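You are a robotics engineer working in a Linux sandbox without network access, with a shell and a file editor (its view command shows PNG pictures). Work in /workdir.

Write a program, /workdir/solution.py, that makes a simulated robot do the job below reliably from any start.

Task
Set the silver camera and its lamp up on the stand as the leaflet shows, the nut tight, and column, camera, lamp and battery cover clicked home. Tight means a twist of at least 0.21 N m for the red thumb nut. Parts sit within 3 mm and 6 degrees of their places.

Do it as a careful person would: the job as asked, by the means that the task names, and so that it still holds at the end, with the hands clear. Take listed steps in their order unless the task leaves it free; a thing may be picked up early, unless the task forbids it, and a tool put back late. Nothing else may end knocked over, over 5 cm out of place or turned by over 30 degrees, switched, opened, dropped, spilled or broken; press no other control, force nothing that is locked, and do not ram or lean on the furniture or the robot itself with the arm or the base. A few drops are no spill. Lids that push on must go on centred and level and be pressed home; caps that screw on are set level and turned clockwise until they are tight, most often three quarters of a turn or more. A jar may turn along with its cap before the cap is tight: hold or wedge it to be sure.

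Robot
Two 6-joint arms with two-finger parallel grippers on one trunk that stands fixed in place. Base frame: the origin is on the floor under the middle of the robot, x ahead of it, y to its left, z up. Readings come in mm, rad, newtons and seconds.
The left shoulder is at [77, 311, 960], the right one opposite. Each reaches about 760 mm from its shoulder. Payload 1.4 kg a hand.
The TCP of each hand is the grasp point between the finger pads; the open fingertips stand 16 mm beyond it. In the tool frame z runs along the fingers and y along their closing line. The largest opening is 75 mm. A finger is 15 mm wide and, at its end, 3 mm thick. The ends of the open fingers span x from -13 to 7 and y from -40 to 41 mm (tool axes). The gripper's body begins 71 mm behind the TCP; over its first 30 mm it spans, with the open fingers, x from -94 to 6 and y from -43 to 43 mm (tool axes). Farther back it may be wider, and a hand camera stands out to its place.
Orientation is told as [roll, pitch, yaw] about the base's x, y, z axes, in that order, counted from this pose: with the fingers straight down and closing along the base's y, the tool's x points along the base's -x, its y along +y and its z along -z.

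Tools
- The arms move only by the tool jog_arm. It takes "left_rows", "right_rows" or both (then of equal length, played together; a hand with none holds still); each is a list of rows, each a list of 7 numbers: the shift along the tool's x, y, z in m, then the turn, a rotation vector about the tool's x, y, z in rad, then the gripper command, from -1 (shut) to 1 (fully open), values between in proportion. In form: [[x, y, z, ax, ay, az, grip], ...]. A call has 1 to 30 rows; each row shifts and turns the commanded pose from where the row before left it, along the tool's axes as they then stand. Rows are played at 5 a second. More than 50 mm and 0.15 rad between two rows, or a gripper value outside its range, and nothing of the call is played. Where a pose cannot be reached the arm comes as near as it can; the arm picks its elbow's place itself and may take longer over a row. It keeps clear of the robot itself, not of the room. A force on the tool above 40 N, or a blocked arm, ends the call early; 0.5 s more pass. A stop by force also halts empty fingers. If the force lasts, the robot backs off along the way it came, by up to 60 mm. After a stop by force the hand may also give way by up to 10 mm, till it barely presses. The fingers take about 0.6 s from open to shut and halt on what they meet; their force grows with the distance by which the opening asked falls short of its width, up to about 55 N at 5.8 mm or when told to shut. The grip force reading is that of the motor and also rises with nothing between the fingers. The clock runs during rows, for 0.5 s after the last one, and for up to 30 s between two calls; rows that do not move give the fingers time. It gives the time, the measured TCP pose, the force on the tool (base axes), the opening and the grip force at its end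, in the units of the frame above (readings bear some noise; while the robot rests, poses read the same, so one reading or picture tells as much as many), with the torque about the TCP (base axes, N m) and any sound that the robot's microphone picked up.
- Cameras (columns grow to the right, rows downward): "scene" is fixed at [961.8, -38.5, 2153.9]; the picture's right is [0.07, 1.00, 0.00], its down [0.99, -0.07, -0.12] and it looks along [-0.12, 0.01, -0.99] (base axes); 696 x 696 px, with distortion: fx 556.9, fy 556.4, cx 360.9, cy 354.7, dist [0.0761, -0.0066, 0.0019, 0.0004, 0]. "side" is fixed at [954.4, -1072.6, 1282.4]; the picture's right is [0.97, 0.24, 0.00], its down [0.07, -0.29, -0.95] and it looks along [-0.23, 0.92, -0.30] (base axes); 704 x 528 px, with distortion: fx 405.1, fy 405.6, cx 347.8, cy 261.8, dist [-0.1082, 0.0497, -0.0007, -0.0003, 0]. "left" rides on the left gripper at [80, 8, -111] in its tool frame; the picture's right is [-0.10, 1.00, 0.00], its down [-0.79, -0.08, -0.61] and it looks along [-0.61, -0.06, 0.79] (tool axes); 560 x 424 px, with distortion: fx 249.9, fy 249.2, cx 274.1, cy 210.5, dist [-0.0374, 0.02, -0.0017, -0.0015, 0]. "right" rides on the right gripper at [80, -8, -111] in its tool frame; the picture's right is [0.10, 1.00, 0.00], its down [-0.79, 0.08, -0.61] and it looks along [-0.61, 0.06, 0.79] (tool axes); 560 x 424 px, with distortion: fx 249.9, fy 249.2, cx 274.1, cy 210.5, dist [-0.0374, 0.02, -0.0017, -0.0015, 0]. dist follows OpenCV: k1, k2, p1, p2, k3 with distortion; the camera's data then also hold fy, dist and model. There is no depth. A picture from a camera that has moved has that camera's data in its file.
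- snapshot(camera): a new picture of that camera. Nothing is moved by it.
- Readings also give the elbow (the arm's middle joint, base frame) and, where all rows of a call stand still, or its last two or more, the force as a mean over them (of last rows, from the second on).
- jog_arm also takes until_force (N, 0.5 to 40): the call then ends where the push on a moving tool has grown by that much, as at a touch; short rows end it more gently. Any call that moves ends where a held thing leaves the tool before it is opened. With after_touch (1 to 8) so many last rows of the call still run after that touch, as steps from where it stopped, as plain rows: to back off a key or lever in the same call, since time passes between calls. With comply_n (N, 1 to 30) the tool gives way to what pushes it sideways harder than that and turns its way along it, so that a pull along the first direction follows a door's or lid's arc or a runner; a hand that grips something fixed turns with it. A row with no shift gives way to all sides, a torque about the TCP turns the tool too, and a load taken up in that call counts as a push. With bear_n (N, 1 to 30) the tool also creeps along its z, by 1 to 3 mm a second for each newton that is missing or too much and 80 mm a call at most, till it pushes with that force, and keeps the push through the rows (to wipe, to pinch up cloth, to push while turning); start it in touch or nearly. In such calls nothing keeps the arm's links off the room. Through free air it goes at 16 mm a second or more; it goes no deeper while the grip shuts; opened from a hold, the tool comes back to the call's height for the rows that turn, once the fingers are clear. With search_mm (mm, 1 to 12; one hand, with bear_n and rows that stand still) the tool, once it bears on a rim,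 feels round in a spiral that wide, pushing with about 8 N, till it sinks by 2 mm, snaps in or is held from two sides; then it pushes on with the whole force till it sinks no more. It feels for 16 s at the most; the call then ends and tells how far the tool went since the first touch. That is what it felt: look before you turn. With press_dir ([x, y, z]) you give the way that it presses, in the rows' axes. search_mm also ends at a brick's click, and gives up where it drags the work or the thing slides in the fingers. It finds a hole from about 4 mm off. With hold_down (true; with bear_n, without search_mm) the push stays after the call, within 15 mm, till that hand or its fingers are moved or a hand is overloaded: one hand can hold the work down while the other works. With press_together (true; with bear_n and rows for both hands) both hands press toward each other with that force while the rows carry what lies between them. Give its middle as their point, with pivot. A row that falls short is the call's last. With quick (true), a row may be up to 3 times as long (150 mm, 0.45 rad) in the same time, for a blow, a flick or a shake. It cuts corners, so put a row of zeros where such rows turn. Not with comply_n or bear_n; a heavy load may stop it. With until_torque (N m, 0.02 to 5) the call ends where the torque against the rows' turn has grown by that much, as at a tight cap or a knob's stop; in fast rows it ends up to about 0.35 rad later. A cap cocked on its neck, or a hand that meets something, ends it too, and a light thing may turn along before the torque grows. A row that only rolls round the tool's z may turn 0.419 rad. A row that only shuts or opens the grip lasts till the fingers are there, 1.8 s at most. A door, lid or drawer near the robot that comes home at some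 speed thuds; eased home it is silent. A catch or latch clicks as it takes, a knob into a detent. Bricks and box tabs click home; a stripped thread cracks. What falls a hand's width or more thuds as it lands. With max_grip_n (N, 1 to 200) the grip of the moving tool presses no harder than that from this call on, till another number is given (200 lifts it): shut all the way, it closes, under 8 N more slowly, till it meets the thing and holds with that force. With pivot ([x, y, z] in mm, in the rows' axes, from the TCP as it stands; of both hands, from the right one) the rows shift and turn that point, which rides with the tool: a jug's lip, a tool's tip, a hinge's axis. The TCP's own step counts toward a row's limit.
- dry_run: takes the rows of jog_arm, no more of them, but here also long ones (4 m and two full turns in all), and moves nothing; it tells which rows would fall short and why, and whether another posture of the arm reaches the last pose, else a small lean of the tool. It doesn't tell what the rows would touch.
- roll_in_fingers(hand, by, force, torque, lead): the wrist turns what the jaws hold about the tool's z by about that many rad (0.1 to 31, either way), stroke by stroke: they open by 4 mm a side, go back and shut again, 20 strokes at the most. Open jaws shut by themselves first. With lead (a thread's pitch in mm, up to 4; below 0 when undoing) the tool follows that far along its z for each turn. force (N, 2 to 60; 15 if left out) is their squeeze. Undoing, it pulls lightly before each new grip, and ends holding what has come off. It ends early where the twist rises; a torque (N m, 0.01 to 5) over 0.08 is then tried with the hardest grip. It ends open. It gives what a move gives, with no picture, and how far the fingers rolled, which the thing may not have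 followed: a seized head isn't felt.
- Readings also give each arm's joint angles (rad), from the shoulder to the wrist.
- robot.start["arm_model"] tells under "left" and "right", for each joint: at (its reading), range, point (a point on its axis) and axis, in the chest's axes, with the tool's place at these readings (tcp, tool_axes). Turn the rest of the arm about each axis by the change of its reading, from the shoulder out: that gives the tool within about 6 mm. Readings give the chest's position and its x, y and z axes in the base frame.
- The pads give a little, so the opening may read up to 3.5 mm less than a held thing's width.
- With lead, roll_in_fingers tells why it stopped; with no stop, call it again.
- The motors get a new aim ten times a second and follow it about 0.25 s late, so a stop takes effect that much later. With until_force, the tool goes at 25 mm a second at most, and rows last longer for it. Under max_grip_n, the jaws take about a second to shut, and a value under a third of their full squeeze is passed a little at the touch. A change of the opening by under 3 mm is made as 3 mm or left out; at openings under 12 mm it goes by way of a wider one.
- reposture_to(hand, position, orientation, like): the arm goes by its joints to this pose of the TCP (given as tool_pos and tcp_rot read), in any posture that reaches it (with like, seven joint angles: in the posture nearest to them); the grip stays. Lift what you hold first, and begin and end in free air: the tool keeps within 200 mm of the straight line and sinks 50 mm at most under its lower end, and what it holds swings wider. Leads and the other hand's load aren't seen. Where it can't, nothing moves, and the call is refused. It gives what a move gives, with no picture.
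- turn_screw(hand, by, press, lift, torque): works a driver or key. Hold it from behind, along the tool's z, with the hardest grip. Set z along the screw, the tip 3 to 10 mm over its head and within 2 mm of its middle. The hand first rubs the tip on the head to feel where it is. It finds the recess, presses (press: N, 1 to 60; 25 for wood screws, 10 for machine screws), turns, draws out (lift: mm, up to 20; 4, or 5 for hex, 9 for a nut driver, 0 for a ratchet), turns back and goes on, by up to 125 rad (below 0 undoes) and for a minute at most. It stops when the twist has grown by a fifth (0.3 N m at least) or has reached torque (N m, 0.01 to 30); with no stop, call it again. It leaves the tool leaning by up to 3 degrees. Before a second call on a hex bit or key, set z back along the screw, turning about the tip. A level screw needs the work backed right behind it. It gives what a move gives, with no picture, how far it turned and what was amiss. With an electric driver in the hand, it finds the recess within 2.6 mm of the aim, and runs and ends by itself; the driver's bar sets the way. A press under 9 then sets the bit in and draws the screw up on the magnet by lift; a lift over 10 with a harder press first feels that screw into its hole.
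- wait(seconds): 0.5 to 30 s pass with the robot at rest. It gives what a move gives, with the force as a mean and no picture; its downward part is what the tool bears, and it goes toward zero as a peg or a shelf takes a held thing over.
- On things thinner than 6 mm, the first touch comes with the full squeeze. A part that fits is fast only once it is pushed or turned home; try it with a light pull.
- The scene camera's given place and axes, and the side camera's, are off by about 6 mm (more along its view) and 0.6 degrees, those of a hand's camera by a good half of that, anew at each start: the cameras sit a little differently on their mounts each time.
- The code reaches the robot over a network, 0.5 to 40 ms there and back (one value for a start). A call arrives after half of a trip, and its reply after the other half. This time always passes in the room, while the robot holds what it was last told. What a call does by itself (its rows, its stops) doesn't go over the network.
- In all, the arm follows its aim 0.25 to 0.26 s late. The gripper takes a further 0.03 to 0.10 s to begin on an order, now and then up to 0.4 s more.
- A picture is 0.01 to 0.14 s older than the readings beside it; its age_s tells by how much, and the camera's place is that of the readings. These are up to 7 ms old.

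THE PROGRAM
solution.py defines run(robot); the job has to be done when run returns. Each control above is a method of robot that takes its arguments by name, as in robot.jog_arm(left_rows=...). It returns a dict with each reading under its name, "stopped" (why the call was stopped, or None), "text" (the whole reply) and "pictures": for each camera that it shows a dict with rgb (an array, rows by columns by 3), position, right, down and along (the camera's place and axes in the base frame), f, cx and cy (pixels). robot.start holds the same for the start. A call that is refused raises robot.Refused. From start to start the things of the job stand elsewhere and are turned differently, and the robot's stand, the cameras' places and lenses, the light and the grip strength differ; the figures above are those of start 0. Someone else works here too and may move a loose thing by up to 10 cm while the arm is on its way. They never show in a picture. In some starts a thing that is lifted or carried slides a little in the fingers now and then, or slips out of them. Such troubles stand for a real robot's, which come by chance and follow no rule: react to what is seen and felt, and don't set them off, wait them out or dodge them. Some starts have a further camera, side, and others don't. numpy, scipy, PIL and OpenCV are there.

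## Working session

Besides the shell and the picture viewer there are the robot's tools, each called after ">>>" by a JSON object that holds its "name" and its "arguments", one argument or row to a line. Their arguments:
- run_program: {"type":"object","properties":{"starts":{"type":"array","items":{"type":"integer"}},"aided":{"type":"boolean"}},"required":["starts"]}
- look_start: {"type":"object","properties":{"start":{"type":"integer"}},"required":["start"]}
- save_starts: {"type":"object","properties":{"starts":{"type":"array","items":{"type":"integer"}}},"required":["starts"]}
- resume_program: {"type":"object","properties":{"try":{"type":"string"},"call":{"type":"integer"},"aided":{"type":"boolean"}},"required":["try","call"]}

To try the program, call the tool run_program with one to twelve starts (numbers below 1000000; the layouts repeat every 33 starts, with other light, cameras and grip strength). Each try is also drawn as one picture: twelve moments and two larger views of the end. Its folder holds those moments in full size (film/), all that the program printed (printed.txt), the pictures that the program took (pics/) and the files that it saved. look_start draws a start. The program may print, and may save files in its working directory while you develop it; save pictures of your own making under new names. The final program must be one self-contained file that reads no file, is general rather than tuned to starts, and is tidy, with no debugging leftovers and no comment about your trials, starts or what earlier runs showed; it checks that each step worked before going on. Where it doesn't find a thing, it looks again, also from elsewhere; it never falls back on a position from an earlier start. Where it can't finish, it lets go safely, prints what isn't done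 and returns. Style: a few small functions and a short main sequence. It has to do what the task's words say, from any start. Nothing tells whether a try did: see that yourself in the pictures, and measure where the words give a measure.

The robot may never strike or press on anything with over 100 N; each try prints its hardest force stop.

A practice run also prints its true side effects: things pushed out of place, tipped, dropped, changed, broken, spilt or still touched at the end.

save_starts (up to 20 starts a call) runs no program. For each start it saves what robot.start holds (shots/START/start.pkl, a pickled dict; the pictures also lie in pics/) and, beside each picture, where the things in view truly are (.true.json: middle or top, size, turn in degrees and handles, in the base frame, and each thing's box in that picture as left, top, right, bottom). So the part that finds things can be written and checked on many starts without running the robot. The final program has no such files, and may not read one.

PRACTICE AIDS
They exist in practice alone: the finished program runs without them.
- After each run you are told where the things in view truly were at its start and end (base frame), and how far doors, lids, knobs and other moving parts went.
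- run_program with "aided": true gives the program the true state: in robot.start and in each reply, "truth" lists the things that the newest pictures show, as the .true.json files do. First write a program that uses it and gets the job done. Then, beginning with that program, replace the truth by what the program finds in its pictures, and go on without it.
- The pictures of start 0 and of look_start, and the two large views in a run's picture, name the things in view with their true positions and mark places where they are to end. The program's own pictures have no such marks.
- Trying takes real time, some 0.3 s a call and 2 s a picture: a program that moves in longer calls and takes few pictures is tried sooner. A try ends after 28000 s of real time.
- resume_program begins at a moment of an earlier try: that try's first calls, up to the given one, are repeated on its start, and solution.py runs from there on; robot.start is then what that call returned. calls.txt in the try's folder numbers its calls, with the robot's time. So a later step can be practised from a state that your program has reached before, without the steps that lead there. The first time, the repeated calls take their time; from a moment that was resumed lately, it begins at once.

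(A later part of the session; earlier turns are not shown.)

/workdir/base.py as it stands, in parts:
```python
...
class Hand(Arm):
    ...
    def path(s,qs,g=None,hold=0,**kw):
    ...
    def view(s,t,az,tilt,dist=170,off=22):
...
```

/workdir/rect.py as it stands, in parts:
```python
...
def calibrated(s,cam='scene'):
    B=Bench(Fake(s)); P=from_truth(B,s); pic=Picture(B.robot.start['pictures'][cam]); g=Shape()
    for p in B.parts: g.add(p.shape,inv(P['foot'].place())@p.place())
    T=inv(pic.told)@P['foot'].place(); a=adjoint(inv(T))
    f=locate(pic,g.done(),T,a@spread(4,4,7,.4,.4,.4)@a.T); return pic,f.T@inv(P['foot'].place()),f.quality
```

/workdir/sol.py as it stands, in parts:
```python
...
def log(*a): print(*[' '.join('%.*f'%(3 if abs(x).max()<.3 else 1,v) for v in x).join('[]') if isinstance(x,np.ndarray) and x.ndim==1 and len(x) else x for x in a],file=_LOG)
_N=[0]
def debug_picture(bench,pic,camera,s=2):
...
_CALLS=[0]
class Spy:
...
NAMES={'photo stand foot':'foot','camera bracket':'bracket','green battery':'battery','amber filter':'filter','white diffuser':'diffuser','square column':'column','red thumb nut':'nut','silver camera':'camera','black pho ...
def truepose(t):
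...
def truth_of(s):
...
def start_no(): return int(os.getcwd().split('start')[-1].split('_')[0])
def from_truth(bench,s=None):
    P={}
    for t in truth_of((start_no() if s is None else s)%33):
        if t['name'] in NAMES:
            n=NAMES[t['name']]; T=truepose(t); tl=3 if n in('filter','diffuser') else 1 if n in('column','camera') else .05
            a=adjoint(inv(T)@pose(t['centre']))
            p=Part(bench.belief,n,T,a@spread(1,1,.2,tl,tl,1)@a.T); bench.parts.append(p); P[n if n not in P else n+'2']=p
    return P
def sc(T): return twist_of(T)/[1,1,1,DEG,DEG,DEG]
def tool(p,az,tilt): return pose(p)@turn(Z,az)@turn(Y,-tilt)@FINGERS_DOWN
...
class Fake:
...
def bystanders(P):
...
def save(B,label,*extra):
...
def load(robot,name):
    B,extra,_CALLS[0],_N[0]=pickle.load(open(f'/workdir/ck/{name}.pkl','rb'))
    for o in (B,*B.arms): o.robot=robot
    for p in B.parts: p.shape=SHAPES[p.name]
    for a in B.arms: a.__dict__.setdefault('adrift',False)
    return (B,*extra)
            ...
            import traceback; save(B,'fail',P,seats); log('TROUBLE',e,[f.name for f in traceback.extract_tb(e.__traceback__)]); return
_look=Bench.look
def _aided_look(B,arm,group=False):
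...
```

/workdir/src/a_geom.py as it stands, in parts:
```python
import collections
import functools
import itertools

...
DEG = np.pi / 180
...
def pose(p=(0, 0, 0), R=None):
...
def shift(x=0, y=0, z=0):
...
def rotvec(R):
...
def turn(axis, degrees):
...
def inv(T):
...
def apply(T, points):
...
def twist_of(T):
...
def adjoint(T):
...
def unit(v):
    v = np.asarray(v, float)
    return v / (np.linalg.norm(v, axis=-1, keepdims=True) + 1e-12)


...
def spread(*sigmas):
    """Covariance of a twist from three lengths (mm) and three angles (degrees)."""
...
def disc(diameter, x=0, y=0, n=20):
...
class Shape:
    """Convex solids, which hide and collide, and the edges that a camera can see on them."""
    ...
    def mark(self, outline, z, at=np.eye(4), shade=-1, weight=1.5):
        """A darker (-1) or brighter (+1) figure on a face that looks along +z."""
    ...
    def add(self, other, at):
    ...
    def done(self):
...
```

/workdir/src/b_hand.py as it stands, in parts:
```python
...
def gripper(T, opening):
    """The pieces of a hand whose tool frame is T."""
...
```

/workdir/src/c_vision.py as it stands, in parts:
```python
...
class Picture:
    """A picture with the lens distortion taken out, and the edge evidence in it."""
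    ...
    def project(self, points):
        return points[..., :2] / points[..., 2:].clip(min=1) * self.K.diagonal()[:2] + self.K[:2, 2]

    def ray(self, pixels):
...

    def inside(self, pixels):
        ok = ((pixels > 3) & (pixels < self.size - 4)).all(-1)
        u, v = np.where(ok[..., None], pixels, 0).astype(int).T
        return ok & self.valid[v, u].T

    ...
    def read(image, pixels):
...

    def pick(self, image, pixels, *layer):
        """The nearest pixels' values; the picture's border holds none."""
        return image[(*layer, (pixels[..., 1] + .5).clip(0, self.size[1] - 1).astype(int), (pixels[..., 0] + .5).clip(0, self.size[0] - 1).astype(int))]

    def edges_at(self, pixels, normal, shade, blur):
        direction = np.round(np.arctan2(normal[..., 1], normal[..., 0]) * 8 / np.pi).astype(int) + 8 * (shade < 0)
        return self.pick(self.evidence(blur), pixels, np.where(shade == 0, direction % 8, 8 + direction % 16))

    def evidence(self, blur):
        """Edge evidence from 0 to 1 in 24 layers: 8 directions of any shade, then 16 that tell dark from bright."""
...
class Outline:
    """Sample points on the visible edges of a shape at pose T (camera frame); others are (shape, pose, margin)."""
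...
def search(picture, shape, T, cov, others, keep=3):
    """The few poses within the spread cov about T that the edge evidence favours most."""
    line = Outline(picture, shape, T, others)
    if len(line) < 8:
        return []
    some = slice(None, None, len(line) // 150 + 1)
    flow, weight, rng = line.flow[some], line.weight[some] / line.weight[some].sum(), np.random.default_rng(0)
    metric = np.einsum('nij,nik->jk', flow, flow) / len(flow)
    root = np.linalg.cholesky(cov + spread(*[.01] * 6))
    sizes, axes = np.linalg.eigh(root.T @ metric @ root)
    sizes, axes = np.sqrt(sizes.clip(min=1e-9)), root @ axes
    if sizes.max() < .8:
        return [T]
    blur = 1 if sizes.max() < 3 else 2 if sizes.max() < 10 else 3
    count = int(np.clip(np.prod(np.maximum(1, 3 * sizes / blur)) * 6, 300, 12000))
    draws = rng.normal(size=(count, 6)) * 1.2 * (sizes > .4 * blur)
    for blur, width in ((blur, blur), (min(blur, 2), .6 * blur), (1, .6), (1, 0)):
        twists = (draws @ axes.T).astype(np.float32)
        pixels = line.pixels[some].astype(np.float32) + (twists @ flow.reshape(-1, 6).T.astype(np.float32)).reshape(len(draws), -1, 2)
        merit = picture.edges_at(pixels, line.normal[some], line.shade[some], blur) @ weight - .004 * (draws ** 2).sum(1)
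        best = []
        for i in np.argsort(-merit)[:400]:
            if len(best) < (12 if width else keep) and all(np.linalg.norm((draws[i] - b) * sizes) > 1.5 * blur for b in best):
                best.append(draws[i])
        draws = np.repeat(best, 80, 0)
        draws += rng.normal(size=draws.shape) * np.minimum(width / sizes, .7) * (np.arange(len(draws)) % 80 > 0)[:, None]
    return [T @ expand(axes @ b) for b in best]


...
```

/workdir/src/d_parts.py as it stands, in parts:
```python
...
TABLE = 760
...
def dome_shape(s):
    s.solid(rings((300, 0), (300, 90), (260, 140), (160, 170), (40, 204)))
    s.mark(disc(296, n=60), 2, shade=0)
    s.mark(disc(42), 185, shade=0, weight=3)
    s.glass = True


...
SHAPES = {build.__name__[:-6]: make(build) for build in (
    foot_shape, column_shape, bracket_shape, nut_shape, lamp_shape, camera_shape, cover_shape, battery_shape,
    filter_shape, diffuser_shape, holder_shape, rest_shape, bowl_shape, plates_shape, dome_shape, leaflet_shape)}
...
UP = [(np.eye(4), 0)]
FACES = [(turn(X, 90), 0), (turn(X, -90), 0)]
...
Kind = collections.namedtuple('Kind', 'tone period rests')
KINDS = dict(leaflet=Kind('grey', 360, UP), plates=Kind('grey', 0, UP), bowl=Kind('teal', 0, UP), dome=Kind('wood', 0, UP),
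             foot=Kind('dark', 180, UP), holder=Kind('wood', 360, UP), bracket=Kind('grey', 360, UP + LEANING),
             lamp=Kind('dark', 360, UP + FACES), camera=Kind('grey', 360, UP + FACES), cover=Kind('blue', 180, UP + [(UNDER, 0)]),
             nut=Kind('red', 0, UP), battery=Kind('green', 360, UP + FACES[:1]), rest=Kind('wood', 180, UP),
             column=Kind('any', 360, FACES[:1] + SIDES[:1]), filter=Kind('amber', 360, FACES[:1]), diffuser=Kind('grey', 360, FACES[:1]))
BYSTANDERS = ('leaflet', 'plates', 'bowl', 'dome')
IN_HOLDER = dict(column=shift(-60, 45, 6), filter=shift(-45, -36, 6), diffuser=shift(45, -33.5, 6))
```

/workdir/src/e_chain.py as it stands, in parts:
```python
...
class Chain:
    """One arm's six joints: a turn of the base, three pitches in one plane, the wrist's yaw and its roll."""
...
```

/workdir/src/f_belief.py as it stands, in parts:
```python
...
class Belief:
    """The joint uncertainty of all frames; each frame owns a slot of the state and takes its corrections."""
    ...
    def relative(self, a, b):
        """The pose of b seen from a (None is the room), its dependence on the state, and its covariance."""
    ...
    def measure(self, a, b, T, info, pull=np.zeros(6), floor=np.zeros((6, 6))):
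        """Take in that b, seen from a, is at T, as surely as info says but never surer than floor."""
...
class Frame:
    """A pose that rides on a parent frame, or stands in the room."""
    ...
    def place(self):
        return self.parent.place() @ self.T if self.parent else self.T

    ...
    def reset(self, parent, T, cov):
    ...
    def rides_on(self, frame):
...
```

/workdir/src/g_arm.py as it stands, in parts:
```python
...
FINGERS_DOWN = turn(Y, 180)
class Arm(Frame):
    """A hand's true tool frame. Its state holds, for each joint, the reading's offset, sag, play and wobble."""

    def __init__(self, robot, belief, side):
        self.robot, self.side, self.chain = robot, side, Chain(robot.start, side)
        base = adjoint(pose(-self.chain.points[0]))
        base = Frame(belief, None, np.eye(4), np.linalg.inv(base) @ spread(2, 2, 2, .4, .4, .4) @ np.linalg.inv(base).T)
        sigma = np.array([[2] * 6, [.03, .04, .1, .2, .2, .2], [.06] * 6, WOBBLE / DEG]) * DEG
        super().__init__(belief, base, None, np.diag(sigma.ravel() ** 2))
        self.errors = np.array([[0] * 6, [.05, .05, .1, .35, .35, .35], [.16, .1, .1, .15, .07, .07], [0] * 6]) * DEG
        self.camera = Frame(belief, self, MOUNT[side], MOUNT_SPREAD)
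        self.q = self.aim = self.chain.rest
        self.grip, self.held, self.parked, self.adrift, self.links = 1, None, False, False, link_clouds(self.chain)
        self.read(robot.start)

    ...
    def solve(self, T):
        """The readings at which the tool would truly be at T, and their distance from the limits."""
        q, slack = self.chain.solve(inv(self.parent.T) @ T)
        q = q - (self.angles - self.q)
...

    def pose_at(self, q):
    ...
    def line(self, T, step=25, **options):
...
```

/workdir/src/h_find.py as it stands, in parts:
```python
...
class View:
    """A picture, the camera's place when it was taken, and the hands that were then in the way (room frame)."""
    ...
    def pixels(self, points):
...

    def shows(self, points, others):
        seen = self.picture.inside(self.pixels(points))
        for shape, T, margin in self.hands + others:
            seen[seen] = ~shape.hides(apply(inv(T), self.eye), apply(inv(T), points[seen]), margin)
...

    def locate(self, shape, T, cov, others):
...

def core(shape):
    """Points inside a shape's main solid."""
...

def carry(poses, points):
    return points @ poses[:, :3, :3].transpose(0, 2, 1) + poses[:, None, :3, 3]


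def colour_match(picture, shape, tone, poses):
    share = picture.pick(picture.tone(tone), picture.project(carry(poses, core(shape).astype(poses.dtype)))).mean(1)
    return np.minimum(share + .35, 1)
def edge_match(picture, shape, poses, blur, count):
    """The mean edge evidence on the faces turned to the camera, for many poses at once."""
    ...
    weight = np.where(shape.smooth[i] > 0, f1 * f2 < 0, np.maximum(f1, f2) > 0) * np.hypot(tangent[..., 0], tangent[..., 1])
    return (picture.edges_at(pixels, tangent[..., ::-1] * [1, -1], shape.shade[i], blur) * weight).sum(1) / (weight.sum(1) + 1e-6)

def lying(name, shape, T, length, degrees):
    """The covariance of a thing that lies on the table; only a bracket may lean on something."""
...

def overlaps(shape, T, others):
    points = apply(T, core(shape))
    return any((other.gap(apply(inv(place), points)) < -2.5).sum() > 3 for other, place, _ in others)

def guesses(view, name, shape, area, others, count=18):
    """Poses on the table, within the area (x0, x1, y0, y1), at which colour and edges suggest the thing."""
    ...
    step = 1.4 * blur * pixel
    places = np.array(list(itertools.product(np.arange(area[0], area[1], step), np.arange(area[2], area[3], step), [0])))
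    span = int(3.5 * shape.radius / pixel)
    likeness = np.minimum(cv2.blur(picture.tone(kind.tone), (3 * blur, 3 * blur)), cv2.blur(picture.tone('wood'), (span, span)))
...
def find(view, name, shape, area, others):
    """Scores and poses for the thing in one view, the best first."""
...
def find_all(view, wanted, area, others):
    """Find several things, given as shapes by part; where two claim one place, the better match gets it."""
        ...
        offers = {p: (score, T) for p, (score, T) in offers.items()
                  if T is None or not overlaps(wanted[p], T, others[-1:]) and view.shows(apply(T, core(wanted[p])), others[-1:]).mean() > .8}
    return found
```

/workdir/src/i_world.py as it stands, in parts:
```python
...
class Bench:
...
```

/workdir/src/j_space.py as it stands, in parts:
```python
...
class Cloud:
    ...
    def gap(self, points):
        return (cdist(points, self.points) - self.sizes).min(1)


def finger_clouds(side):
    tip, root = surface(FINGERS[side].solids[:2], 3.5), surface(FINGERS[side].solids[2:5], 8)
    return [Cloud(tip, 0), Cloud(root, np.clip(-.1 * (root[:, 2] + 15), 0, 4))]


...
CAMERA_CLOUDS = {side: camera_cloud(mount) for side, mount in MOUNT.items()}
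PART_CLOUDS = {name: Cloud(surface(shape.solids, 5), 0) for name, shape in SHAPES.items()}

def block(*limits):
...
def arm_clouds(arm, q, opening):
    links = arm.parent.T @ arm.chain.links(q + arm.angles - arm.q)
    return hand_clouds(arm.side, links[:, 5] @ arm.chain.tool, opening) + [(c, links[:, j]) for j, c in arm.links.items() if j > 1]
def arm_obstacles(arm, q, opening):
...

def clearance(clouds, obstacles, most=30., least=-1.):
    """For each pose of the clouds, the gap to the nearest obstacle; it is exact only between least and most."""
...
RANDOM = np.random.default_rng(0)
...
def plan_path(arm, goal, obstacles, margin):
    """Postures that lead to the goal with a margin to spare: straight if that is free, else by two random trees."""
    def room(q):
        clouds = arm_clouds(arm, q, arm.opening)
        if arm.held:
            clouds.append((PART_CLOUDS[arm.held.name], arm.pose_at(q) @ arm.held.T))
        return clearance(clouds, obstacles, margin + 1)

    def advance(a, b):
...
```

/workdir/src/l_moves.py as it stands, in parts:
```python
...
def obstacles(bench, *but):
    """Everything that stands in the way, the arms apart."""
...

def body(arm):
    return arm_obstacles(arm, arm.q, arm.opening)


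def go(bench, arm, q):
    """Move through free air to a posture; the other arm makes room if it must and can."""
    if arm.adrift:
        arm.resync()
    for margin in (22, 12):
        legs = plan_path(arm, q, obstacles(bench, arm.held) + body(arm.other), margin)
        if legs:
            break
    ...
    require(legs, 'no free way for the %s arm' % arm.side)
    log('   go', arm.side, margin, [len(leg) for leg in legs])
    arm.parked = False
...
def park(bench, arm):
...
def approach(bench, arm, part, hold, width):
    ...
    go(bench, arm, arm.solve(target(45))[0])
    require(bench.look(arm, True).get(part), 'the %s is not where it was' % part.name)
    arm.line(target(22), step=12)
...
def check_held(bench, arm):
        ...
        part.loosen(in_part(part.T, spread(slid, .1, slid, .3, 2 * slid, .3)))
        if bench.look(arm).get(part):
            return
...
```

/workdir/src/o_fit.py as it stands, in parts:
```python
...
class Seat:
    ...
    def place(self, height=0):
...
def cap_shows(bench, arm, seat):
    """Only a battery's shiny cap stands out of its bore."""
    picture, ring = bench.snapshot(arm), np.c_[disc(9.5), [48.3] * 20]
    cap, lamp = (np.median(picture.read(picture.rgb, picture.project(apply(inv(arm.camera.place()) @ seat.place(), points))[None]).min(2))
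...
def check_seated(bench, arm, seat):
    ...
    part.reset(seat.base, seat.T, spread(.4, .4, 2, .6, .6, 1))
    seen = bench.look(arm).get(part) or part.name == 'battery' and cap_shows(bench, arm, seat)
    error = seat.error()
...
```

View /workdir/v/a.png

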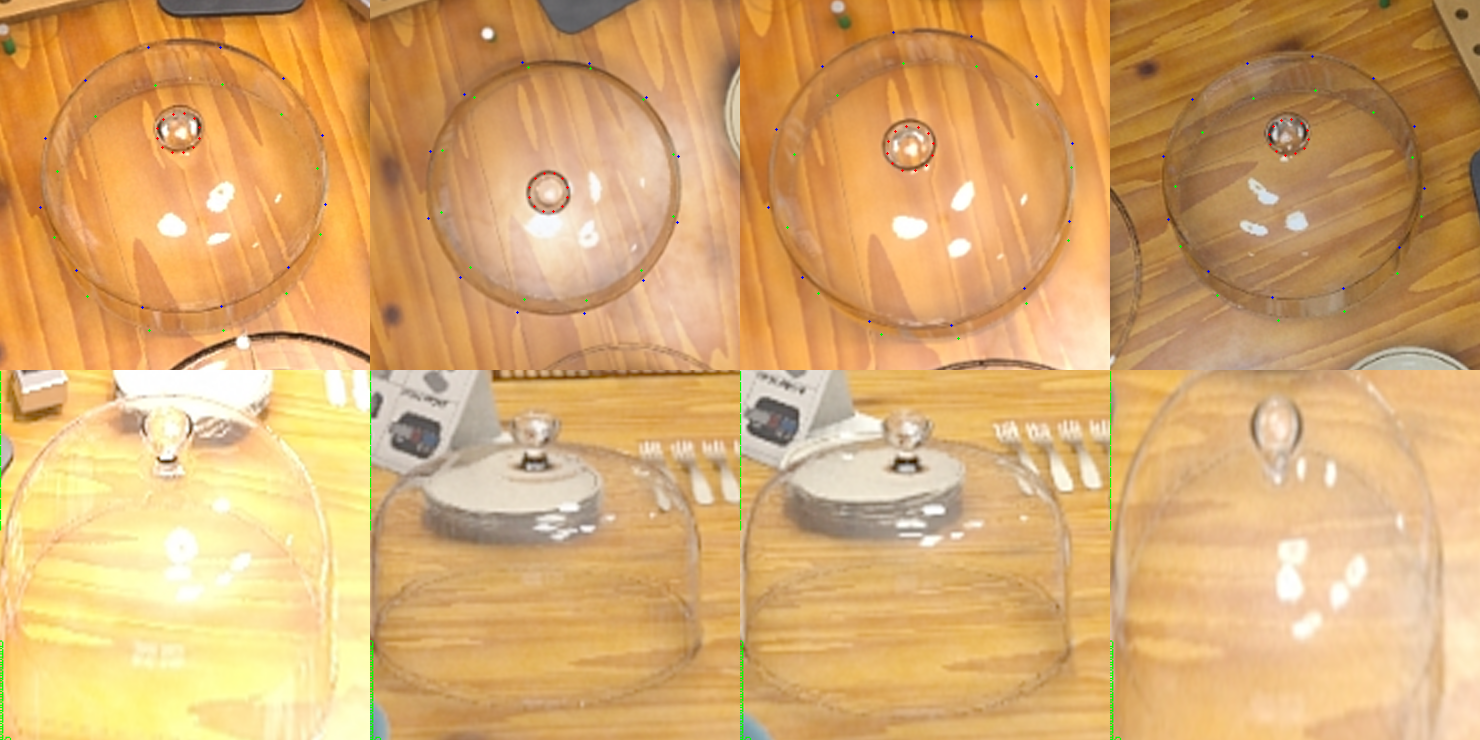

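```bash
cd /workdir && python3 - <<'E'
s=open('src/d_parts.py').read()
s=s.replace("""    s.mark(disc(296, n=60), 2, shade=0)
    s.mark(disc(42), 185, shade=0, weight=3)
""","""    s.mark(disc(292, n=60), 88, shade=0, weight=1)
    s.mark(disc(45), 184, shade=0, weight=4)
""")
open('src/d_parts.py','w').write(s)
E
cat > t.py <<'E'
from rect import *
for s in (16,32,6,1,18):
    pic=Picture(Fake(s).start['pictures']['scene']); view=View(pic,pic.told,[]); f=[x for x in truth_of(s) if 'foot' in x['name']][0]['centre']
    r=find(view,'dome',SHAPES['dome'],np.array([250,950,-800,800]),[]); o=[]
    for q,T in r:
        if all(np.linalg.norm(T[:2,3]-p)>40 for _,p in o): o.append((q,T[:2,3]))
    print(s,np.add(f[:2],[259,-130]),[(round(float(q),2),p.round().tolist()) for q,p in o[:3]])
for s in (2,14):
    B=Bench(Fake(s)); P=from_truth(B,s); pic,V,q=calibrated(s); p=P['lamp']; view=View(pic,inv(V),[]); T=p.place()
    print('true',T[:2,3],[edge_match(pic,p.shape,(V@T)[None],b,240) for b in (1,2)],colour_match(pic,p.shape,'dark',(V@T)[None]))
    oth=[(o.shape,o.place(),1) for o in B.parts if o.name in('foot','holder','bracket','camera')]+[(sh,T,1) for sh,T in bystanders(P)]
    for G,c in guesses(view,'lamp',p.shape,np.array([250,750,-520,560]),oth)[::2]: print(G[:3,3].round(),[edge_match(pic,p.shape,(V@G)[None],b,240) for b in (1,2)],colour_match(pic,p.shape,'dark',(V@G)[None]),view.locate(p.shape,G,c,oth).quality)
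E
export OPENBLAS_NUM_THREADS=1; python3 t.py
```

```text
16 [ 696. -110.] [(0.51, [669.0, -131.0]), (0.37, [811.0, 792.0]), (0.35, [738.0, 779.0])]
32 [ 765. -188.] [(0.51, [776.0, -172.0]), (0.36, [898.0, 763.0]), (0.35, [811.0, 640.0])]
6 [662. -87.] [(0.57, [681.0, -73.0]), (0.18, [922.0, 329.0]), (0.16, [784.0, 314.0])]
1 [786. -82.] [(0.52, [775.0, -84.0]), (0.2, [816.0, 679.0]), (0.19, [529.0, -103.0])]
18 [799. -99.] [(0.49, [770.0, -96.0]), (0.24, [883.0, 639.0]), (0.2, [523.0, 84.0])]
true [503.125 125.   ] [array([0.376]), array([0.406])] [1.]
[ 530. -156.  793.] [array([0.34]), array([0.473])] [1.] 0.28362837523444817
[ 632. -168.  793.] [array([0.344]), array([0.463])] [1.] 0.353403187595873
[ 564. -159.  793.] [array([0.323]), array([0.452])] [1.] 0.37674446321784133
[ 609. -163.  793.] [array([0.312]), array([0.432])] [1.] 0.2427459787014516
[ 326. -264.  775.] [array([0.274]), array([0.422])] [1.] 0.180827619962924
[ 299. -265.  760.] [array([0.285]), array([0.409])] [1.] 0.13082764761361032
[610. -59. 793.] [array([0.301]), array([0.407])] [1.] 0.31183056214348875
[503. 125. 760.] [array([0.374]), array([0.403])] [1.] 0.6669402295885046
[ 320. -249.  775.] [array([0.29]), array([0.402])] [1.] 0.22838139845377609
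true [451.125 290.   ] [array([0.374]), array([0.418])] [0.861]
[584. -32. 793.] [array([0.391]), array([0.513])] [1.] 0.3022044655623726
[495. -48. 793.] [array([0.323]), array([0.478])] [1.] 0.21052286345659788
[499. -33. 793.] [array([0.338]), array([0.476])] [1.] 0.30874995295655194
[562. -32. 793.] [array([0.335]), array([0.472])] [1.] 0.2846857101659348
[478. -45. 793.] [array([0.317]), array([0.459])] [1.] 0.2600000913345505
[ 320. -234.  793.] [array([0.297]), array([0.433])] [1.] 0.28739589590636977
[ 247. -234.  775.] [array([0.273]), array([0.411])] [0.989] 0.2664435137519406
[ 288. -265.  793.] [array([0.31]), array([0.405])] [1.] 0.2647596150707744
[ 219. -238.  793.] [array([0.271]), array([0.402])] [1.] 0.1890533858239835
```

```bash
cd /workdir && python3 - <<'E'
s=open('src/h_find.py').read()
s=s.replace("""    return points @ poses[:, :3, :3].transpose(0, 2, 1) + poses[:, None, :3, 3]
""","""    return (poses[:, :3].reshape(-1, 4) @ np.c_[points, np.ones(len(points))].T.astype(poses.dtype)).reshape(-1, 3, len(points)).transpose(0, 2, 1)
""")
s=s.replace("core(shape).astype(poses.dtype)","core(shape)")
s=s.replace("tangent[..., ::-1] * [1, -1], shape.shade[i]","tangent, shape.shade[i]")
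s=s.replace("""    points = apply(T, core(shape))
    return any(""","""    \"\"\"Whether a thing would be inside or on top of another; only the bracket may lie on top.\"\"\"
    points = apply(T, core(shape))
    if shape is not SHAPES['bracket']:
        points = np.r_[points, points * [1, 1, 0] + Z * (TABLE + 6)]
    return any(""")
open('src/h_find.py','w').write(s)
s=open('src/c_vision.py').read()
s=s.replace("""    def edges_at(self, pixels, normal, shade, blur):
        direction = np.round(np.arctan2(normal[..., 1], normal[..., 0]) * 8 / np.pi).astype(int) + 8 * (shade < 0)
        return self.pick(self.evidence(blur), pixels, np.where(shade == 0, direction % 8, 8 + direction % 16))
""","""    def edges_at(self, pixels, tangent, shade, blur):
        direction = (np.arctan2(-tangent[..., 0], tangent[..., 1]) * (8 / np.pi) + 16.5).astype(int) + 8 * (shade < 0)
        return self.pick(self.evidence(blur), pixels, (direction & np.where(shade == 0, 7, 15)) + 8 * (shade != 0))
""")
s=s.replace("picture.edges_at(pixels, line.normal[some],","picture.edges_at(pixels, line.tangent[some],")
old=s[s.index("    def pick(self"):s.index("    def edges_at")]
s=s.replace(old,'''    def pick(self, image, pixels, layer=0):
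        """The nearest pixels' values; the picture's border holds none."""
        u, v = ((pixels[..., k] + .5).clip(0, self.size[k] - 1).astype(int) for k in (0, 1))
        return image.ravel()[(layer * self.size[1] + v) * self.size[0] + u]

''')
s=s.replace("""        return points[..., :2] / points[..., 2:].clip(min=1) * self.K.diagonal()[:2] + self.K[:2, 2]
""","""        K = self.K.astype(points.dtype)
        return points[..., :2] / np.maximum(points[..., 2:], 1) * K.diagonal()[:2] + K[:2, 2]
""")
open('src/c_vision.py','w').write(s)
s=open('src/a_geom.py').read()
s=s.replace("""    return v / (np.linalg.norm(v, axis=-1, keepdims=True) + 1e-12)""","""    return v / (np.sqrt((v * v).sum(-1, keepdims=True)) + 1e-12)""")
open('src/a_geom.py','w').write(s)
E
export OPENBLAS_NUM_THREADS=1; python3 det.py 13 16 & python3 -m cProfile -s tottime det.py 2 14 | head -16 | cut -c1-150; wait
```

```text
13 lea82 pla76 bow61 dom58 foo61 hol57 bra59 lam24(22,120) cam52 cov88 nut57 bat30 bat24 25s
 2 lea82 pla83 bow88 dom62 foo67 hol69 bra65(3,27) lam66 cam69 cov15(12,27) nut70 bat29 bat-- 20s
14 lea77 pla73 bow92 dom56 foo64 hol63 bra65 lam57 cam71 cov86 nut79 bat-- bat-- 22s
         14310055 function calls (14269668 primitive calls) in 44.792 seconds

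   Ordered by: internal time

   ncalls  tottime  percall  cumtime  percall filename:lineno(function)
   345573    3.968    0.000    3.968    0.000 {method 'reduce' of 'numpy.ufunc' objects}
    34693    3.499    0.000    3.550    0.000 c_vision.py:29(project)
     2644    3.167    0.001    5.737    0.002 c_vision.py:55(pick)
      620    2.590    0.004   12.712    0.021 h_find.py:38(edge_match)
    54486    1.924    0.000    4.169    0.000 a_geom.py:155(hides)
   772458    1.818    0.000    3.422    0.000 _linalg.py:2623(norm)
     2172    1.605    0.001    3.043    0.001 c_vision.py:64(evidence)
   962023    1.445    0.000    4.162    0.000 c_vision.py:159(<genexpr>)
     5482    1.388    0.000    9.472    0.002 c_vision.py:85(__init__)
16 lea80 pla72 bow76 dom50 foo64 hol61 bra55(14,1) lam55 cam51 cov88 nut49 bat45 bat39 19s
```

```bash
cd /workdir && cat > src/i_world.py <<'E'
# ---------------------------------------------------------------- the bench as the robot knows it

ON_TABLE = spread(1, 1, .1, .05, .05, 1)
FIT_FLOOR = spread(.12, .12, .12, .1, .1, .1)
MISSING, ROUGH, SURE = range(3)


class Part(Frame):
    def __init__(self, belief, name):
        super().__init__(belief, None, np.eye(4), np.zeros((6, 6)))
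        self.name, self.shape, self.known, self.home = name, SHAPES[name], MISSING, False

    def centre(self):
        return apply(self.place(), self.shape.middle)

    def root(self):
        return self.parent.root() if isinstance(self.parent, Part) else self

    def lay(self, T, known):
        self.reset(None, T, lying(self.name, self.shape, T, 3, 2))
        self.known = known


class Bench:
    def __init__(self, robot):
        self.robot, self.belief, self.scenery = robot, Belief(), []
        trunk = Frame(self.belief, None, np.eye(4), spread(8, 8, .1, .01, .01, .6))
        self.arms = self.left, self.right = [Arm(robot, trunk, side) for side in ('left', 'right')]
        self.left.other, self.right.other = self.right, self.left
        self.kit = {key: Part(self.belief, key.rstrip('2')) for key in (
            'foot holder bracket lamp camera cover nut battery battery2 column filter diffuser').split()}
        self.foot = self.kit['foot']
        for name, T in IN_HOLDER.items():
            self.kit[name].reset(self.kit['holder'], T, spread(1, 1, .3, 2.5, 2.5, 1))
            self.kit[name].known = SURE
        for arm in self.arms:
            self.fit_mount(arm, Picture(robot.start['pictures'][arm.side]))

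    def known(self, least):
        return [p for p in self.kit.values() if min(p.known, p.root().known) >= least]

    @property
    def parts(self):
        return self.known(ROUGH)

    def whole(self, part):
        """The shape of a part with all that rides on it."""
        shape = Shape()
        for p in sorted(self.kit.values(), key=lambda p: p is not part):
            if p.rides_on(part):
                shape.add(p.shape, inv(part.place()) @ p.place())
        return shape.done()

    def around(self, *but):
        """What may hide something, but for these parts and what rides on them."""
        return [(shape, T, 1) for shape, T in self.scenery] + [
            (p.shape, p.place(), 1) for p in self.parts if not any(p.rides_on(b) for b in but)]

    def fit_mount(self, arm, picture):
        """Find how the hand camera sits, from the outline of the fingers."""
        fingers = Shape()
        for shape, T in gripper(np.eye(4), arm.opening)[:2]:
            fingers.add(shape, T)
        fingers.done().solids = []
        prior, _, cov = self.belief.relative(arm.camera, arm)
        fit = locate(picture, fingers, prior, cov)
        if fit and fit.quality > .2:
            self.belief.measure(arm.camera, arm, fit.T, fit.info, fit.pull, FIT_FLOOR)

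    def hands(self, own=None):
        """The hands and arms as things that hide others; a camera knows its own hand best."""
        pieces = [(shape, T, 1.5 if arm is own else 6) for arm in self.arms for shape, T in gripper(arm.place(), arm.opening)]
        return pieces + [(shape, T, 0) for arm in self.arms if arm is not own for shape, T in body(arm)[3:]]

    def occluders(self, camera, but):
        things = [(p.shape, p.place(), -.1 if p.parent in but or any(b.parent is p for b in but) else 1) for p in self.parts if p not in but]
        view = inv(camera.place())
        return [(shape, view @ T, margin) for shape, T, margin in self.hands(camera.parent) + things + self.around(*self.parts)]

    def snapshot(self, name):
        return Picture(self.robot.snapshot(camera=name)['pictures'][name])

    def fit_part(self, picture, camera, part):
        prior, _, cov = self.belief.relative(camera, part)
        fit = locate(picture, part.shape, prior, cov + 2 * FIT_FLOOR, self.occluders(camera, [part]))
        good = bool(fit) and fit.quality > .28 and fit.amount > 15 and fit.surprise < 6
        if fit and fit.amount and (not good or fit.surprise > 2 or part.parent): log('   fit', part.name, good, 'q %.2f n %d s %.1f' % (fit.quality, fit.amount, fit.surprise), twist_of(inv(prior) @ fit.T) / [1, 1, 1, DEG, DEG, DEG])
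        if good:
            self.belief.measure(camera, part, fit.T, fit.info, fit.pull, FIT_FLOOR)
        return good

    def extents(self, picture, camera, parts):
        """How much of each part's outline a picture should show, the largest first."""
        sizes = {p: Outline(picture, p.shape, inv(camera.place()) @ p.place(), self.occluders(camera, [p])).weight.sum() for p in parts}
        return {p: sizes[p] for p in sorted(parts, key=sizes.get, reverse=True) if sizes[p] > 15}

    def fit_group(self, picture, camera):
        """Find the camera's rough place from all standing parts at once."""
        sizes = self.extents(picture, camera, [p for p in self.parts if not p.root().parent])
        if sum(sizes.values()) < 80:
            return False
        anchor, group = next(iter(sizes)), Shape()
        for p in sizes:
            group.add(p.shape, inv(anchor.place()) @ p.place())
        prior, _, cov = self.belief.relative(camera, anchor)
        fit = locate(picture, group.done(), prior, cov, self.occluders(camera, list(sizes)))
        if fit: log('   group', anchor.name, 'q %.2f n %d s %.1f' % (fit.quality, fit.amount, fit.surprise), twist_of(inv(prior) @ fit.T) / [1, 1, 1, DEG, DEG, DEG])
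        if not fit or fit.quality < .2:
            return False
        self.belief.measure(camera, anchor, fit.T, fit.info, fit.pull, spread(1.5, 1.5, 1.5, .5, .5, .5))
        return True

    def look(self, arm, group=False):
        """Take a picture and fit the parts in it. It returns the view, and doubts what should show but does not."""
        picture = self.snapshot(arm.side)
        placed = group and self.fit_group(picture, arm.camera)
        sizes = self.extents(picture, arm.camera, self.known(SURE))
        seen = [p for p in sizes if self.fit_part(picture, arm.camera, p)]
        for root in {p.root() for p in sizes} - {p.root() for p in seen}:
            if not root.parent and sum(size for p, size in sizes.items() if p.root() is root) > 70:
                log('   DOUBT', root.name)
                root.known = ROUGH
        debug_picture(self, picture, arm.camera)
        view = View(picture, arm.camera.place(), self.hands(arm))
        view.seen, view.placed = seen, placed or bool(seen)
        return view
E
cat > src/m_survey.py <<'E'
# ---------------------------------------------------------------- the survey

WORK_AREA, ROOM_AREA = np.array([220, 760, -520, 560]), np.array([250, 950, -750, 750])
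CELLS = np.array(list(itertools.product(range(280, 700, 50), range(-450, 480, 50), [TABLE + 12])), float)
VIEWPOINTS = np.array([shift(x, y, z) @ turn(Z, azimuth) @ turn(Y, -tilt) @ FINGERS_DOWN for x, y, z, azimuth, tilt in
                       RANDOM.uniform([230, -450, 870, -130, -25], [650, 450, 1010, 130, 60], (4000, 5))])
UNSEEN_THINGS = block(100, 2000, -1500, 1500, 0, TABLE + 60)
FINDABLE = ('foot', 'holder', 'bracket', 'lamp', 'camera', 'cover', 'nut', 'battery')


def overhead(bench):
    picture = bench.snapshot('scene')
    return View(picture, picture.told, bench.hands())


def find_scenery(bench):
    """Find the large things that only stand in the way."""
    view, bench.scenery = overhead(bench), []
    for name in BYSTANDERS:
        bench.scenery += [(SHAPES[name], T) for score, T in find(view, name, SHAPES[name], ROOM_AREA, bench.around())[:1] if score > .3]


def look_for(bench, view, parts, area):
    """Search a view for parts, the large ones first, and note roughly where they are."""
    for large in (True, False):
        wanted = {p: bench.whole(p) for p in parts if (p.shape.radius > 80) == large}
        for part, (score, T) in find_all(view, wanted, area, bench.around(*wanted)).items():
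            log('   found', part.name, '%.2f' % score, T[:3, 3])
            part.lay(T, ROUGH)


def worth(point, eyes):
    """How much eyes at these places would learn about something at the point."""
    rays = eyes - point
    return np.minimum(230 ** 2 / (rays ** 2).sum(-1), 1.3) * np.interp(unit(rays)[..., 2], [.25, .5, .88, .97], [0, 1, 1, .6])


def novelty(point, eyes, views):
    """What is left of their worth after the given views."""
    left = np.ones(len(eyes))
    for view in views:
        left *= 1 - min(worth(point, view.eye), 1) * np.exp(6 * (unit(eyes - point) @ unit(view.eye - point) - 1))
    return left


def views_of(bench, views, point, *but):
    """The views that show a point, the best first, and what they are worth together."""
    views = sorted((v for v in views if v.shows(point[None], bench.around(*but))[0]), key=lambda v: -worth(point, v.eye))
    return views, sum(worth(point, v.eye) * novelty(point, v.eye[None], views[:i])[0] for i, v in enumerate(views))


def wants(bench, views):
    """The points that need more looking at: how much more, the views of them so far, and what may hide them."""
    targets = [(p.centre(), 2.2 if p.name in ('bracket', 'lamp', 'camera') else 1.3, 1, [p]) for p in bench.kit.values() if p.known == ROUGH]
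    if any(p.known == MISSING for p in bench.kit.values()):
        free = np.min([shape.gap(apply(inv(T), CELLS)) for shape, T, _ in bench.around()] + [CELLS[:, 2]], 0) > -5
        targets += [(cell, 1, .06, []) for cell in CELLS[free]]
    return [(point, weight, need - had, old, bench.around(*but)) for point, need, weight, but in targets
            for old, had in [views_of(bench, views, point, *but)] if had < need]


def best_viewpoint(bench, views, lens, tried):
    """The arm and posture from which most of what is wanted can be seen, or None."""
    options, targets = [], wants(bench, views)
    for arm in bench.arms:
        q, slack = arm.solve(VIEWPOINTS)
        some = np.setdiff1d(np.flatnonzero(slack > .15), tried)
        cameras, gain = VIEWPOINTS[some] @ arm.camera.T, np.zeros(len(some))
        eyes, mount = cameras[:, :3, 3], View(lens[arm], arm.camera.T, [(shape, T, 8) for shape, T in gripper(np.eye(4), arm.opening)])
        for point, weight, lack, old, others in targets:
            seen = mount.shows(np.einsum('nji,nj->ni', VIEWPOINTS[some, :3, :3], point - VIEWPOINTS[some, :3, 3]), [], 45)
            for shape, T, _ in others:
                seen[seen] = ~shape.hides(apply(inv(T), point), apply(inv(T), eyes[seen]), 0)
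            gain += seen * weight * np.minimum(worth(point, eyes) * novelty(point, eyes, old), lack + .3)
        best = np.argsort(-gain)[:200]
        room = clearance(carrying(arm, q[some[best]]), obstacles(bench, arm.held) + [UNSEEN_THINGS], 50)
        options += [(gain[i] * (.4 if arm.held else 1), arm, some[i], q[some[i]]) for i in best[room > 42][:1]]
    gain, *choice = max(options, key=lambda option: option[0], default=[0])
    return choice if gain > .06 else None


def judge(bench, part, views):
    """Choose the pose of a roughly known part that best explains all views of it, or give it up as missing."""
    shape, others, poses, verdicts = bench.whole(part), bench.around(part), [part.place()], []
    views = views_of(bench, views, part.centre(), part)[0][:4]
    for view in views[:3]:
        for _, T in find(view, part.name, shape, np.repeat(part.centre()[:2], 2) + [-24, 25] * 2, others)[:4]:
            if all(abs(apply(T, shape.corners) - apply(other, shape.corners)).max() > 5 for other in poses):
                poses.append(T)
    for T in poses:
        fits = [view.locate(shape, T, lying(part.name, shape, T, 2, 1.5) / 2 + spread(1.2, 1.2, 1.2, .7, .7, .7), others) for view in views]
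        amounts, merits = np.array([(0, 0)] + [(fit.amount, fit.merit) for fit in fits if fit]).T
        verdicts.append((amounts @ (merits - .25), amounts @ merits / (amounts.sum() + 1)))
    best = max(range(len(poses)), key=verdicts.__getitem__)
    log('   judge', part.name, len(views), 'best', best, *['%.0f/%.2f' % v for v in sorted(verdicts)[::-1][:3]], poses[best][:3, 3])
    if verdicts[best][1] < .28:
        part.lay(part.place(), MISSING)
    elif best or not part.parent:
        part.lay(poses[best], SURE)
    else:
        part.known = SURE


def survey(bench):
    """Find every part that is missing or in doubt: from above, then with the hand cameras from several sides."""
    def having(known):
        return [p for p in bench.kit.values() if p.known == known]

    if len(having(SURE)) == len(bench.kit):
        return
    for arm in bench.arms:
        park(bench, arm)
    look_for(bench, overhead(bench), [p for p in having(MISSING) + having(ROUGH) if p.name in FINDABLE], WORK_AREA)
    views, tried, lens = [], [], {arm: Picture(bench.robot.start['pictures'][arm.side]) for arm in bench.arms}
    while len(having(SURE)) < len(bench.kit):
        choice = len(tried) < 30 and best_viewpoint(bench, views, lens, tried)
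        if choice:
            arm, index, q = choice
            tried.append(index)
            with contextlib.suppress(Trouble):
                park(bench, arm.other)
                go(bench, arm, q, [UNSEEN_THINGS])
                views += [view for view in [bench.look(arm, True)] if view.placed]
                for view in views[-1:]:
                    look_for(bench, view, having(MISSING), view.near(WORK_AREA, 330))
        unfinished = [point for point, *_ in wants(bench, views)] if choice else []
        for part in having(ROUGH):
            if not any(np.allclose(point, part.centre()) for point in unfinished):
                judge(bench, part, views)
        if not choice:
            return
E
python3 - <<'E'
s=open('src/a_geom.py').read()
s=s.replace("import collections\n","import collections\nimport contextlib\n")
open('src/a_geom.py','w').write(s)
s=open('src/h_find.py').read()
s=s.replace("""    def shows(self, points, others):
        seen = self.picture.inside(self.pixels(points))
""","""    def near(self, area, reach):
        return np.clip(np.repeat(self.eye[:2], 2) + [-reach, reach] * 2, np.repeat(area[::2], 2), np.repeat(area[1::2], 2))

    def shows(self, points, others, border=3):
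        seen = self.picture.inside(self.pixels(points), border)
""")
s=s.replace("    if shape is not SHAPES['bracket']:\n","    if name != 'bracket':\n").replace("def overlaps(shape, T, others)","def overlaps(name, shape, T, others)").replace("overlaps(shape, T, others)","overlaps(name, shape, T, others)").replace("overlaps(wanted[p], T","overlaps(p.name, wanted[p], T")
s=s.replace("    places = np.array(list(itertools.product(np.arange(area[0], area[1], step), np.arange(area[2], area[3], step), [0])))\n","    places = np.mgrid[area[0]:area[1] + 1:step, area[2]:area[3] + 1:step, :1].reshape(3, -1).T\n")
open('src/h_find.py','w').write(s)
s=open('src/c_vision.py').read()
s=s.replace("""    def inside(self, pixels):
        ok = ((pixels > 3) & (pixels < self.size - 4)).all(-1)""","""    def inside(self, pixels, border=3):
        ok = ((pixels > border) & (pixels < self.size - 1 - border)).all(-1)""")
open('src/c_vision.py','w').write(s)
s=open('src/d_parts.py').read()
s=s.replace("foot=Kind('dark', 180","foot=Kind('dark', 360").replace("column=Kind('any', 360, FACES","column=Kind('any', 360, UP + FACES")
open('src/d_parts.py','w').write(s)
s=open('src/g_arm.py').read()
s=s.replace("""    def __init__(self, robot, belief, side):
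        self.robot, self.side, self.chain = robot, side, Chain(robot.start, side)""","""    def __init__(self, robot, trunk, side):
        self.robot, self.side, self.chain, belief = robot, side, Chain(robot.start, side), trunk.belief""")
s=s.replace("base = Frame(belief, None, np.eye(4)","base = Frame(belief, trunk, np.eye(4)")
s=s.replace("self.parent.T","self.parent.place()")
open('src/g_arm.py','w').write(s)
s=open('src/j_space.py').read()
s=s.replace("arm.parent.T","arm.parent.place()")
s=s.replace("""        return (cdist(points, self.points) - self.sizes).min(1)
""","""        return (cdist(points, self.points) - self.sizes).min(1)

    def hides(self, eye, points, grow):
        rays = points - eye
        along = np.clip(rays @ (self.points - eye).T / (rays * rays).sum(1)[:, None], 0, 1)
        return (((eye + along[..., None] * rays[:, None] - self.points) ** 2).sum(2) < (self.sizes + grow) ** 2).any(1)
""")
s=s.replace("""def clearance(""","""def body(arm):
    return arm_obstacles(arm, arm.q, arm.opening)


def carrying(arm, q):
    \"\"\"The clouds of an arm and of what it holds.\"\"\"
    return arm_clouds(arm, q, arm.opening) + ([(PART_CLOUDS[arm.held.name], arm.pose_at(q) @ arm.held.T)] if arm.held else [])


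def clearance(""",1)
s=s.replace("""        clouds = arm_clouds(arm, q, arm.opening)
        if arm.held:
            clouds.append((PART_CLOUDS[arm.held.name], arm.pose_at(q) @ arm.held.T))
        return clearance(clouds, obstacles, margin + 1)
""","""        return clearance(carrying(arm, q), obstacles, margin + 1)
""")
s=s.replace("for name, shape in SHAPES.items()}","for name, shape in SHAPES.items() if name not in BYSTANDERS}")
open('src/j_space.py','w').write(s)
s=open('src/l_moves.py').read()
s=s.replace("""def body(arm):
    return arm_obstacles(arm, arm.q, arm.opening)


""","")
s=s.replace("def go(bench, arm, q):","def go(bench, arm, q, extra=()):")
s=s.replace("""    for margin in (22, 12):
        legs = plan_path(arm, q, obstacles(bench, arm.held) + body(arm.other), margin)
""","""    doubt = np.sqrt(np.trace(bench.belief.relative(bench.foot if bench.foot.known else None, arm)[2][:3, :3]))
    for margin in (20 + min(doubt, 20), 12):
        legs = plan_path(arm, q, obstacles(bench, arm.held) + body(arm.other) + list(extra), margin)
""")
s=s.replace("bench.look(arm, True).get(part)","part in bench.look(arm, True).seen").replace("if bench.look(arm).get(part):","if part in bench.look(arm).seen:")
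s=s.replace("log('   go', arm.side, margin,","log('   go', arm.side, round(margin),")
open('src/l_moves.py','w').write(s)
s=open('src/o_fit.py').read()
s=s.replace("bench.look(arm).get(part) or","part in bench.look(arm).seen or").replace("bench.snapshot(arm)","bench.snapshot(arm.side)")
open('src/o_fit.py','w').write(s)

s=open('sol.py').read()
old=s[s.index("def from_truth"):s.index("def sc(T)")]
s=s.replace(old,'''def truth_poses(s=None):
    P={}
    for t in truth_of((start_no() if s is None else s)%33):
        if t['name'] in NAMES: n=NAMES[t['name']]; P[n if n not in P else n+'2']=truepose(t)
    return P
def from_truth(bench,s=None):
    for k,T in truth_poses(s).items():
        p=bench.kit[k]; tl=3 if k in('filter','diffuser') else 1 if k in('column','camera') else .05
        a=adjoint(inv(T)@pose(apply(T,p.shape.middle))); p.reset(None,T,a@spread(1,1,.2,tl,tl,1)@a.T); p.known=SURE
    return bench.kit
def report(B):
    TP=truth_poses(); off=pose(TP['foot'][:3,3]-B.foot.place()[:3,3]); line='REPORT %d off %s'%(start_no(),off[:2,3].round())
    for k,p in B.kit.items():
        if p.known<SURE: line+=' %s:%s'%(k,'MR'[p.known]); continue
        best=(1e9,0,0)
        for kk,T in TP.items():
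            if kk.rstrip('2')==p.name:
                for a in np.arange(0,360,{'foot':180,'cover':180,'nut':3,'battery':3}.get(p.name,360)):
                    d=np.linalg.norm(apply(off,p.centre())-apply(T,p.shape.middle)); e=np.linalg.norm(rotvec(inv(T@turn(Z,a))@p.place()))/DEG; best=min(best,(d+e,d,e))
        if best[1]>5 or best[2]>4: line+=' %s(%d,%d)'%(k,*best[1:])
    log(line,'calls',_CALLS[0],'pics',_N[0])
''')
s=s[:s.index("_look=Bench.look")]
s=s.replace("for p in B.parts: p.shape=SHAPES[p.name]","for p in B.kit.values(): p.shape=SHAPES[p.name]")
open('sol.py','w').write(s)
E
cat > solution.py <<'E'
import sys; sys.path.insert(0,'/workdir')
from sol import *
def run(robot):
    robot=Spy(robot); t=time.time(); B=Bench(robot); find_scenery(B); survey(B); report(B); save(B,'s%d'%start_no()); log('time',time.time()-t)
E
```

```text
(no output)
```

>>> {"name": "run_program", "arguments": {
  "starts": [2]
}}

```text
start 2: the program ran to its end; ended at 179 s after 29 calls; force stops 0; side effects: none; picture: runs/039_start2/film.png
truly, at the start (base frame, mm): photo stand foot middle [582.0, -101.0, 782.0], turned -96.0 degrees; camera bracket middle [465.0, -43.0, 779.0], turned 90.0 degrees; green battery middle [407.0, -302.0, 785.0], turned 118.0 degrees; green battery middle [631.0, -340.0, 785.0], turned -120.0 degrees; amber filter middle [473.0, -309.0, 807.0], turned -93.0 degrees; white diffuser middle [472.0, -399.0, 816.0], turned -93.0 degrees; square column middle [555.0, -298.0, 831.0], turned -93.0 degrees; red thumb nut middle [407.0, 147.0, 768.0], turned 25.0 degrees; silver camera middle [579.0, 78.0, 782.0], turned -68.0 degrees; black photo lamp middle [494.0, 125.0, 795.0], turned -90.0 degrees; blue battery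 cover middle [469.0, 45.0, 767.0], turned 30.0 degrees; photo stand leaflet middle [655.0, 378.0, 893.0], turned -48.0 degrees; camera parts holder middle [507.0, -356.0, 771.0], turned -93.0 degrees; blue washing bowl middle [590.0, -580.0, 801.0], turned 0.0 degrees
truly, at the end (base frame, mm): photo stand foot middle [582.0, -101.0, 782.0], turned -96.0 degrees; camera bracket middle [465.0, -43.0, 779.0], turned 90.0 degrees; green battery middle [407.0, -302.0, 785.0], turned 118.0 degrees; green battery middle [631.0, -340.0, 785.0], turned -120.0 degrees; amber filter middle [473.0, -309.0, 807.0], turned -93.0 degrees; white diffuser middle [472.0, -399.0, 816.0], turned -93.0 degrees; square column middle [555.0, -298.0, 831.0], turned -93.0 degrees; red thumb nut middle [407.0, 147.0, 768.0], turned 25.0 degrees; silver camera middle [579.0, 78.0, 782.0], turned -68.0 degrees; black photo lamp middle [494.0, 125.0, 795.0], turned -90.0 degrees; blue battery cover middle [469.0, 45.0, 767.0], turned 30.0 degrees; camera parts holder middle [507.0, -356.0, 771.0], turned -93.0 degrees; bracket rest middle [434.0, -115.0, 767.0], turned -85.0 degrees; glass cake dome middle [820.0, -230.0, 862.0], turned 0.0 degrees; side plate middle [810.0, 90.0, 789.0], turned -25.0 degrees; side plate middle [810.0, 90.0, 782.0], turned 2.0 degrees
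```

```bash
cd /workdir && cut -c1-150 runs/039*/log.txt | grep -v "fit .* True\|pic o"; tail -4 runs/039*/printed.txt
```

```text
   go left 40 [20]
   go right 40 [29]
   found bracket 0.78 [465.3 -41.2 766.9]
   found holder 0.69 [511.6 -354.9 760.0]
   found foot 0.69 [583.4 -99.5 760.0]
   found camera 0.70 [608.1 89.6 788.7]
   found nut 0.67 [408.2 145.2 760.0]
   found lamp 0.66 [504.1 124.5 760.0]
   found battery 0.26 [413.9 -302.6 760.0]
   found cover 0.17 [476.2 64.3 760.0]
   go left 40 [55]
   group lamp q 0.61 n 1113 s 2.3 [-2.9 -16.8 -12.7 -4.9 -1.0 -0.8]
   go left 31 [54]
   go right 40 [71]
   group bracket q 0.43 n 1272 s 1.2 [3.8 15.8 -10.2 1.8 -2.2 -0.6]
   go right 31 [60]
   group holder q 0.46 n 1043 s 1.5 [5.0 -1.4 2.6 1.3 1.1 -1.2]
   found battery 0.31 [618.6 -338.4 760.0]
   go right 31 [31]
   go left 40 [50]
   group bracket q 0.42 n 1205 s 0.8 [2.7 3.4 -2.5 0.1 -0.7 -1.1]
   go left 30 [49]
   go right 36 [45]
   group holder q 0.44 n 875 s 1.4 [3.3 -1.6 -1.9 0.2 -0.3 -0.4]
   judge foot 4 best 3 363/0.72 361/0.72 358/0.72 [582.7 -100.1 759.9]
   judge battery 3 best 6 61/0.69 53/0.63 44/0.56 [402.6 -305.5 760.0]
   go right 32 [44]
   go left 40 [35]
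   group lamp q 0.43 n 1031 s 1.1 [-1.1 3.0 0.9 0.1 0.2 -0.1]
   judge lamp 4 best 0 427/0.55 217/0.46 -6/0.24 [505.8 124.7 760.0]
   judge nut 3 best 2 77/0.55 76/0.55 -28/0.13 [412.1 151.1 760.0]
   go left 26 [34]
   go right 28 [61]
   group bracket q 0.54 n 783 s 1.0 [-1.8 -1.4 0.4 0.0 0.4 -0.1]
   judge bracket 4 best 2 550/0.70 547/0.69 533/0.68 [465.4 -40.7 769.4]
   go right 22 [33]
   group foot q 0.58 n 874 s 1.6 [-2.0 0.6 0.9 0.4 0.6 -0.5]
   judge holder 3 best 0 484/0.57 -141/0.15 [508.9 -355.4 760.0]
   go right 21 [20]
   group camera q 0.48 n 1102 s 1.9 [-1.0 3.2 -1.0 0.5 0.2 -0.9]
   judge camera 4 best 0 465/0.73 275/0.50 274/0.51 [608.1 89.7 788.8]
   judge cover 3 best 10 17/0.37 10/0.34 -1/0.24 [469.5 46.5 760.0]
   go right 21 [21, 7]
   group column q 0.56 n 533 s 1.0 [0.0 -1.0 -1.3 0.7 -0.1 -0.7]
   judge battery 4 best 1 101/0.80 85/0.72 62/0.58 [632.1 -340.5 760.0]
REPORT 2 off [-1. -0.] bracket(2,12) cover(1,5) calls 29 pics 10
CHECKPOINT 039_s2 call 29
time 156.76111030578613
```

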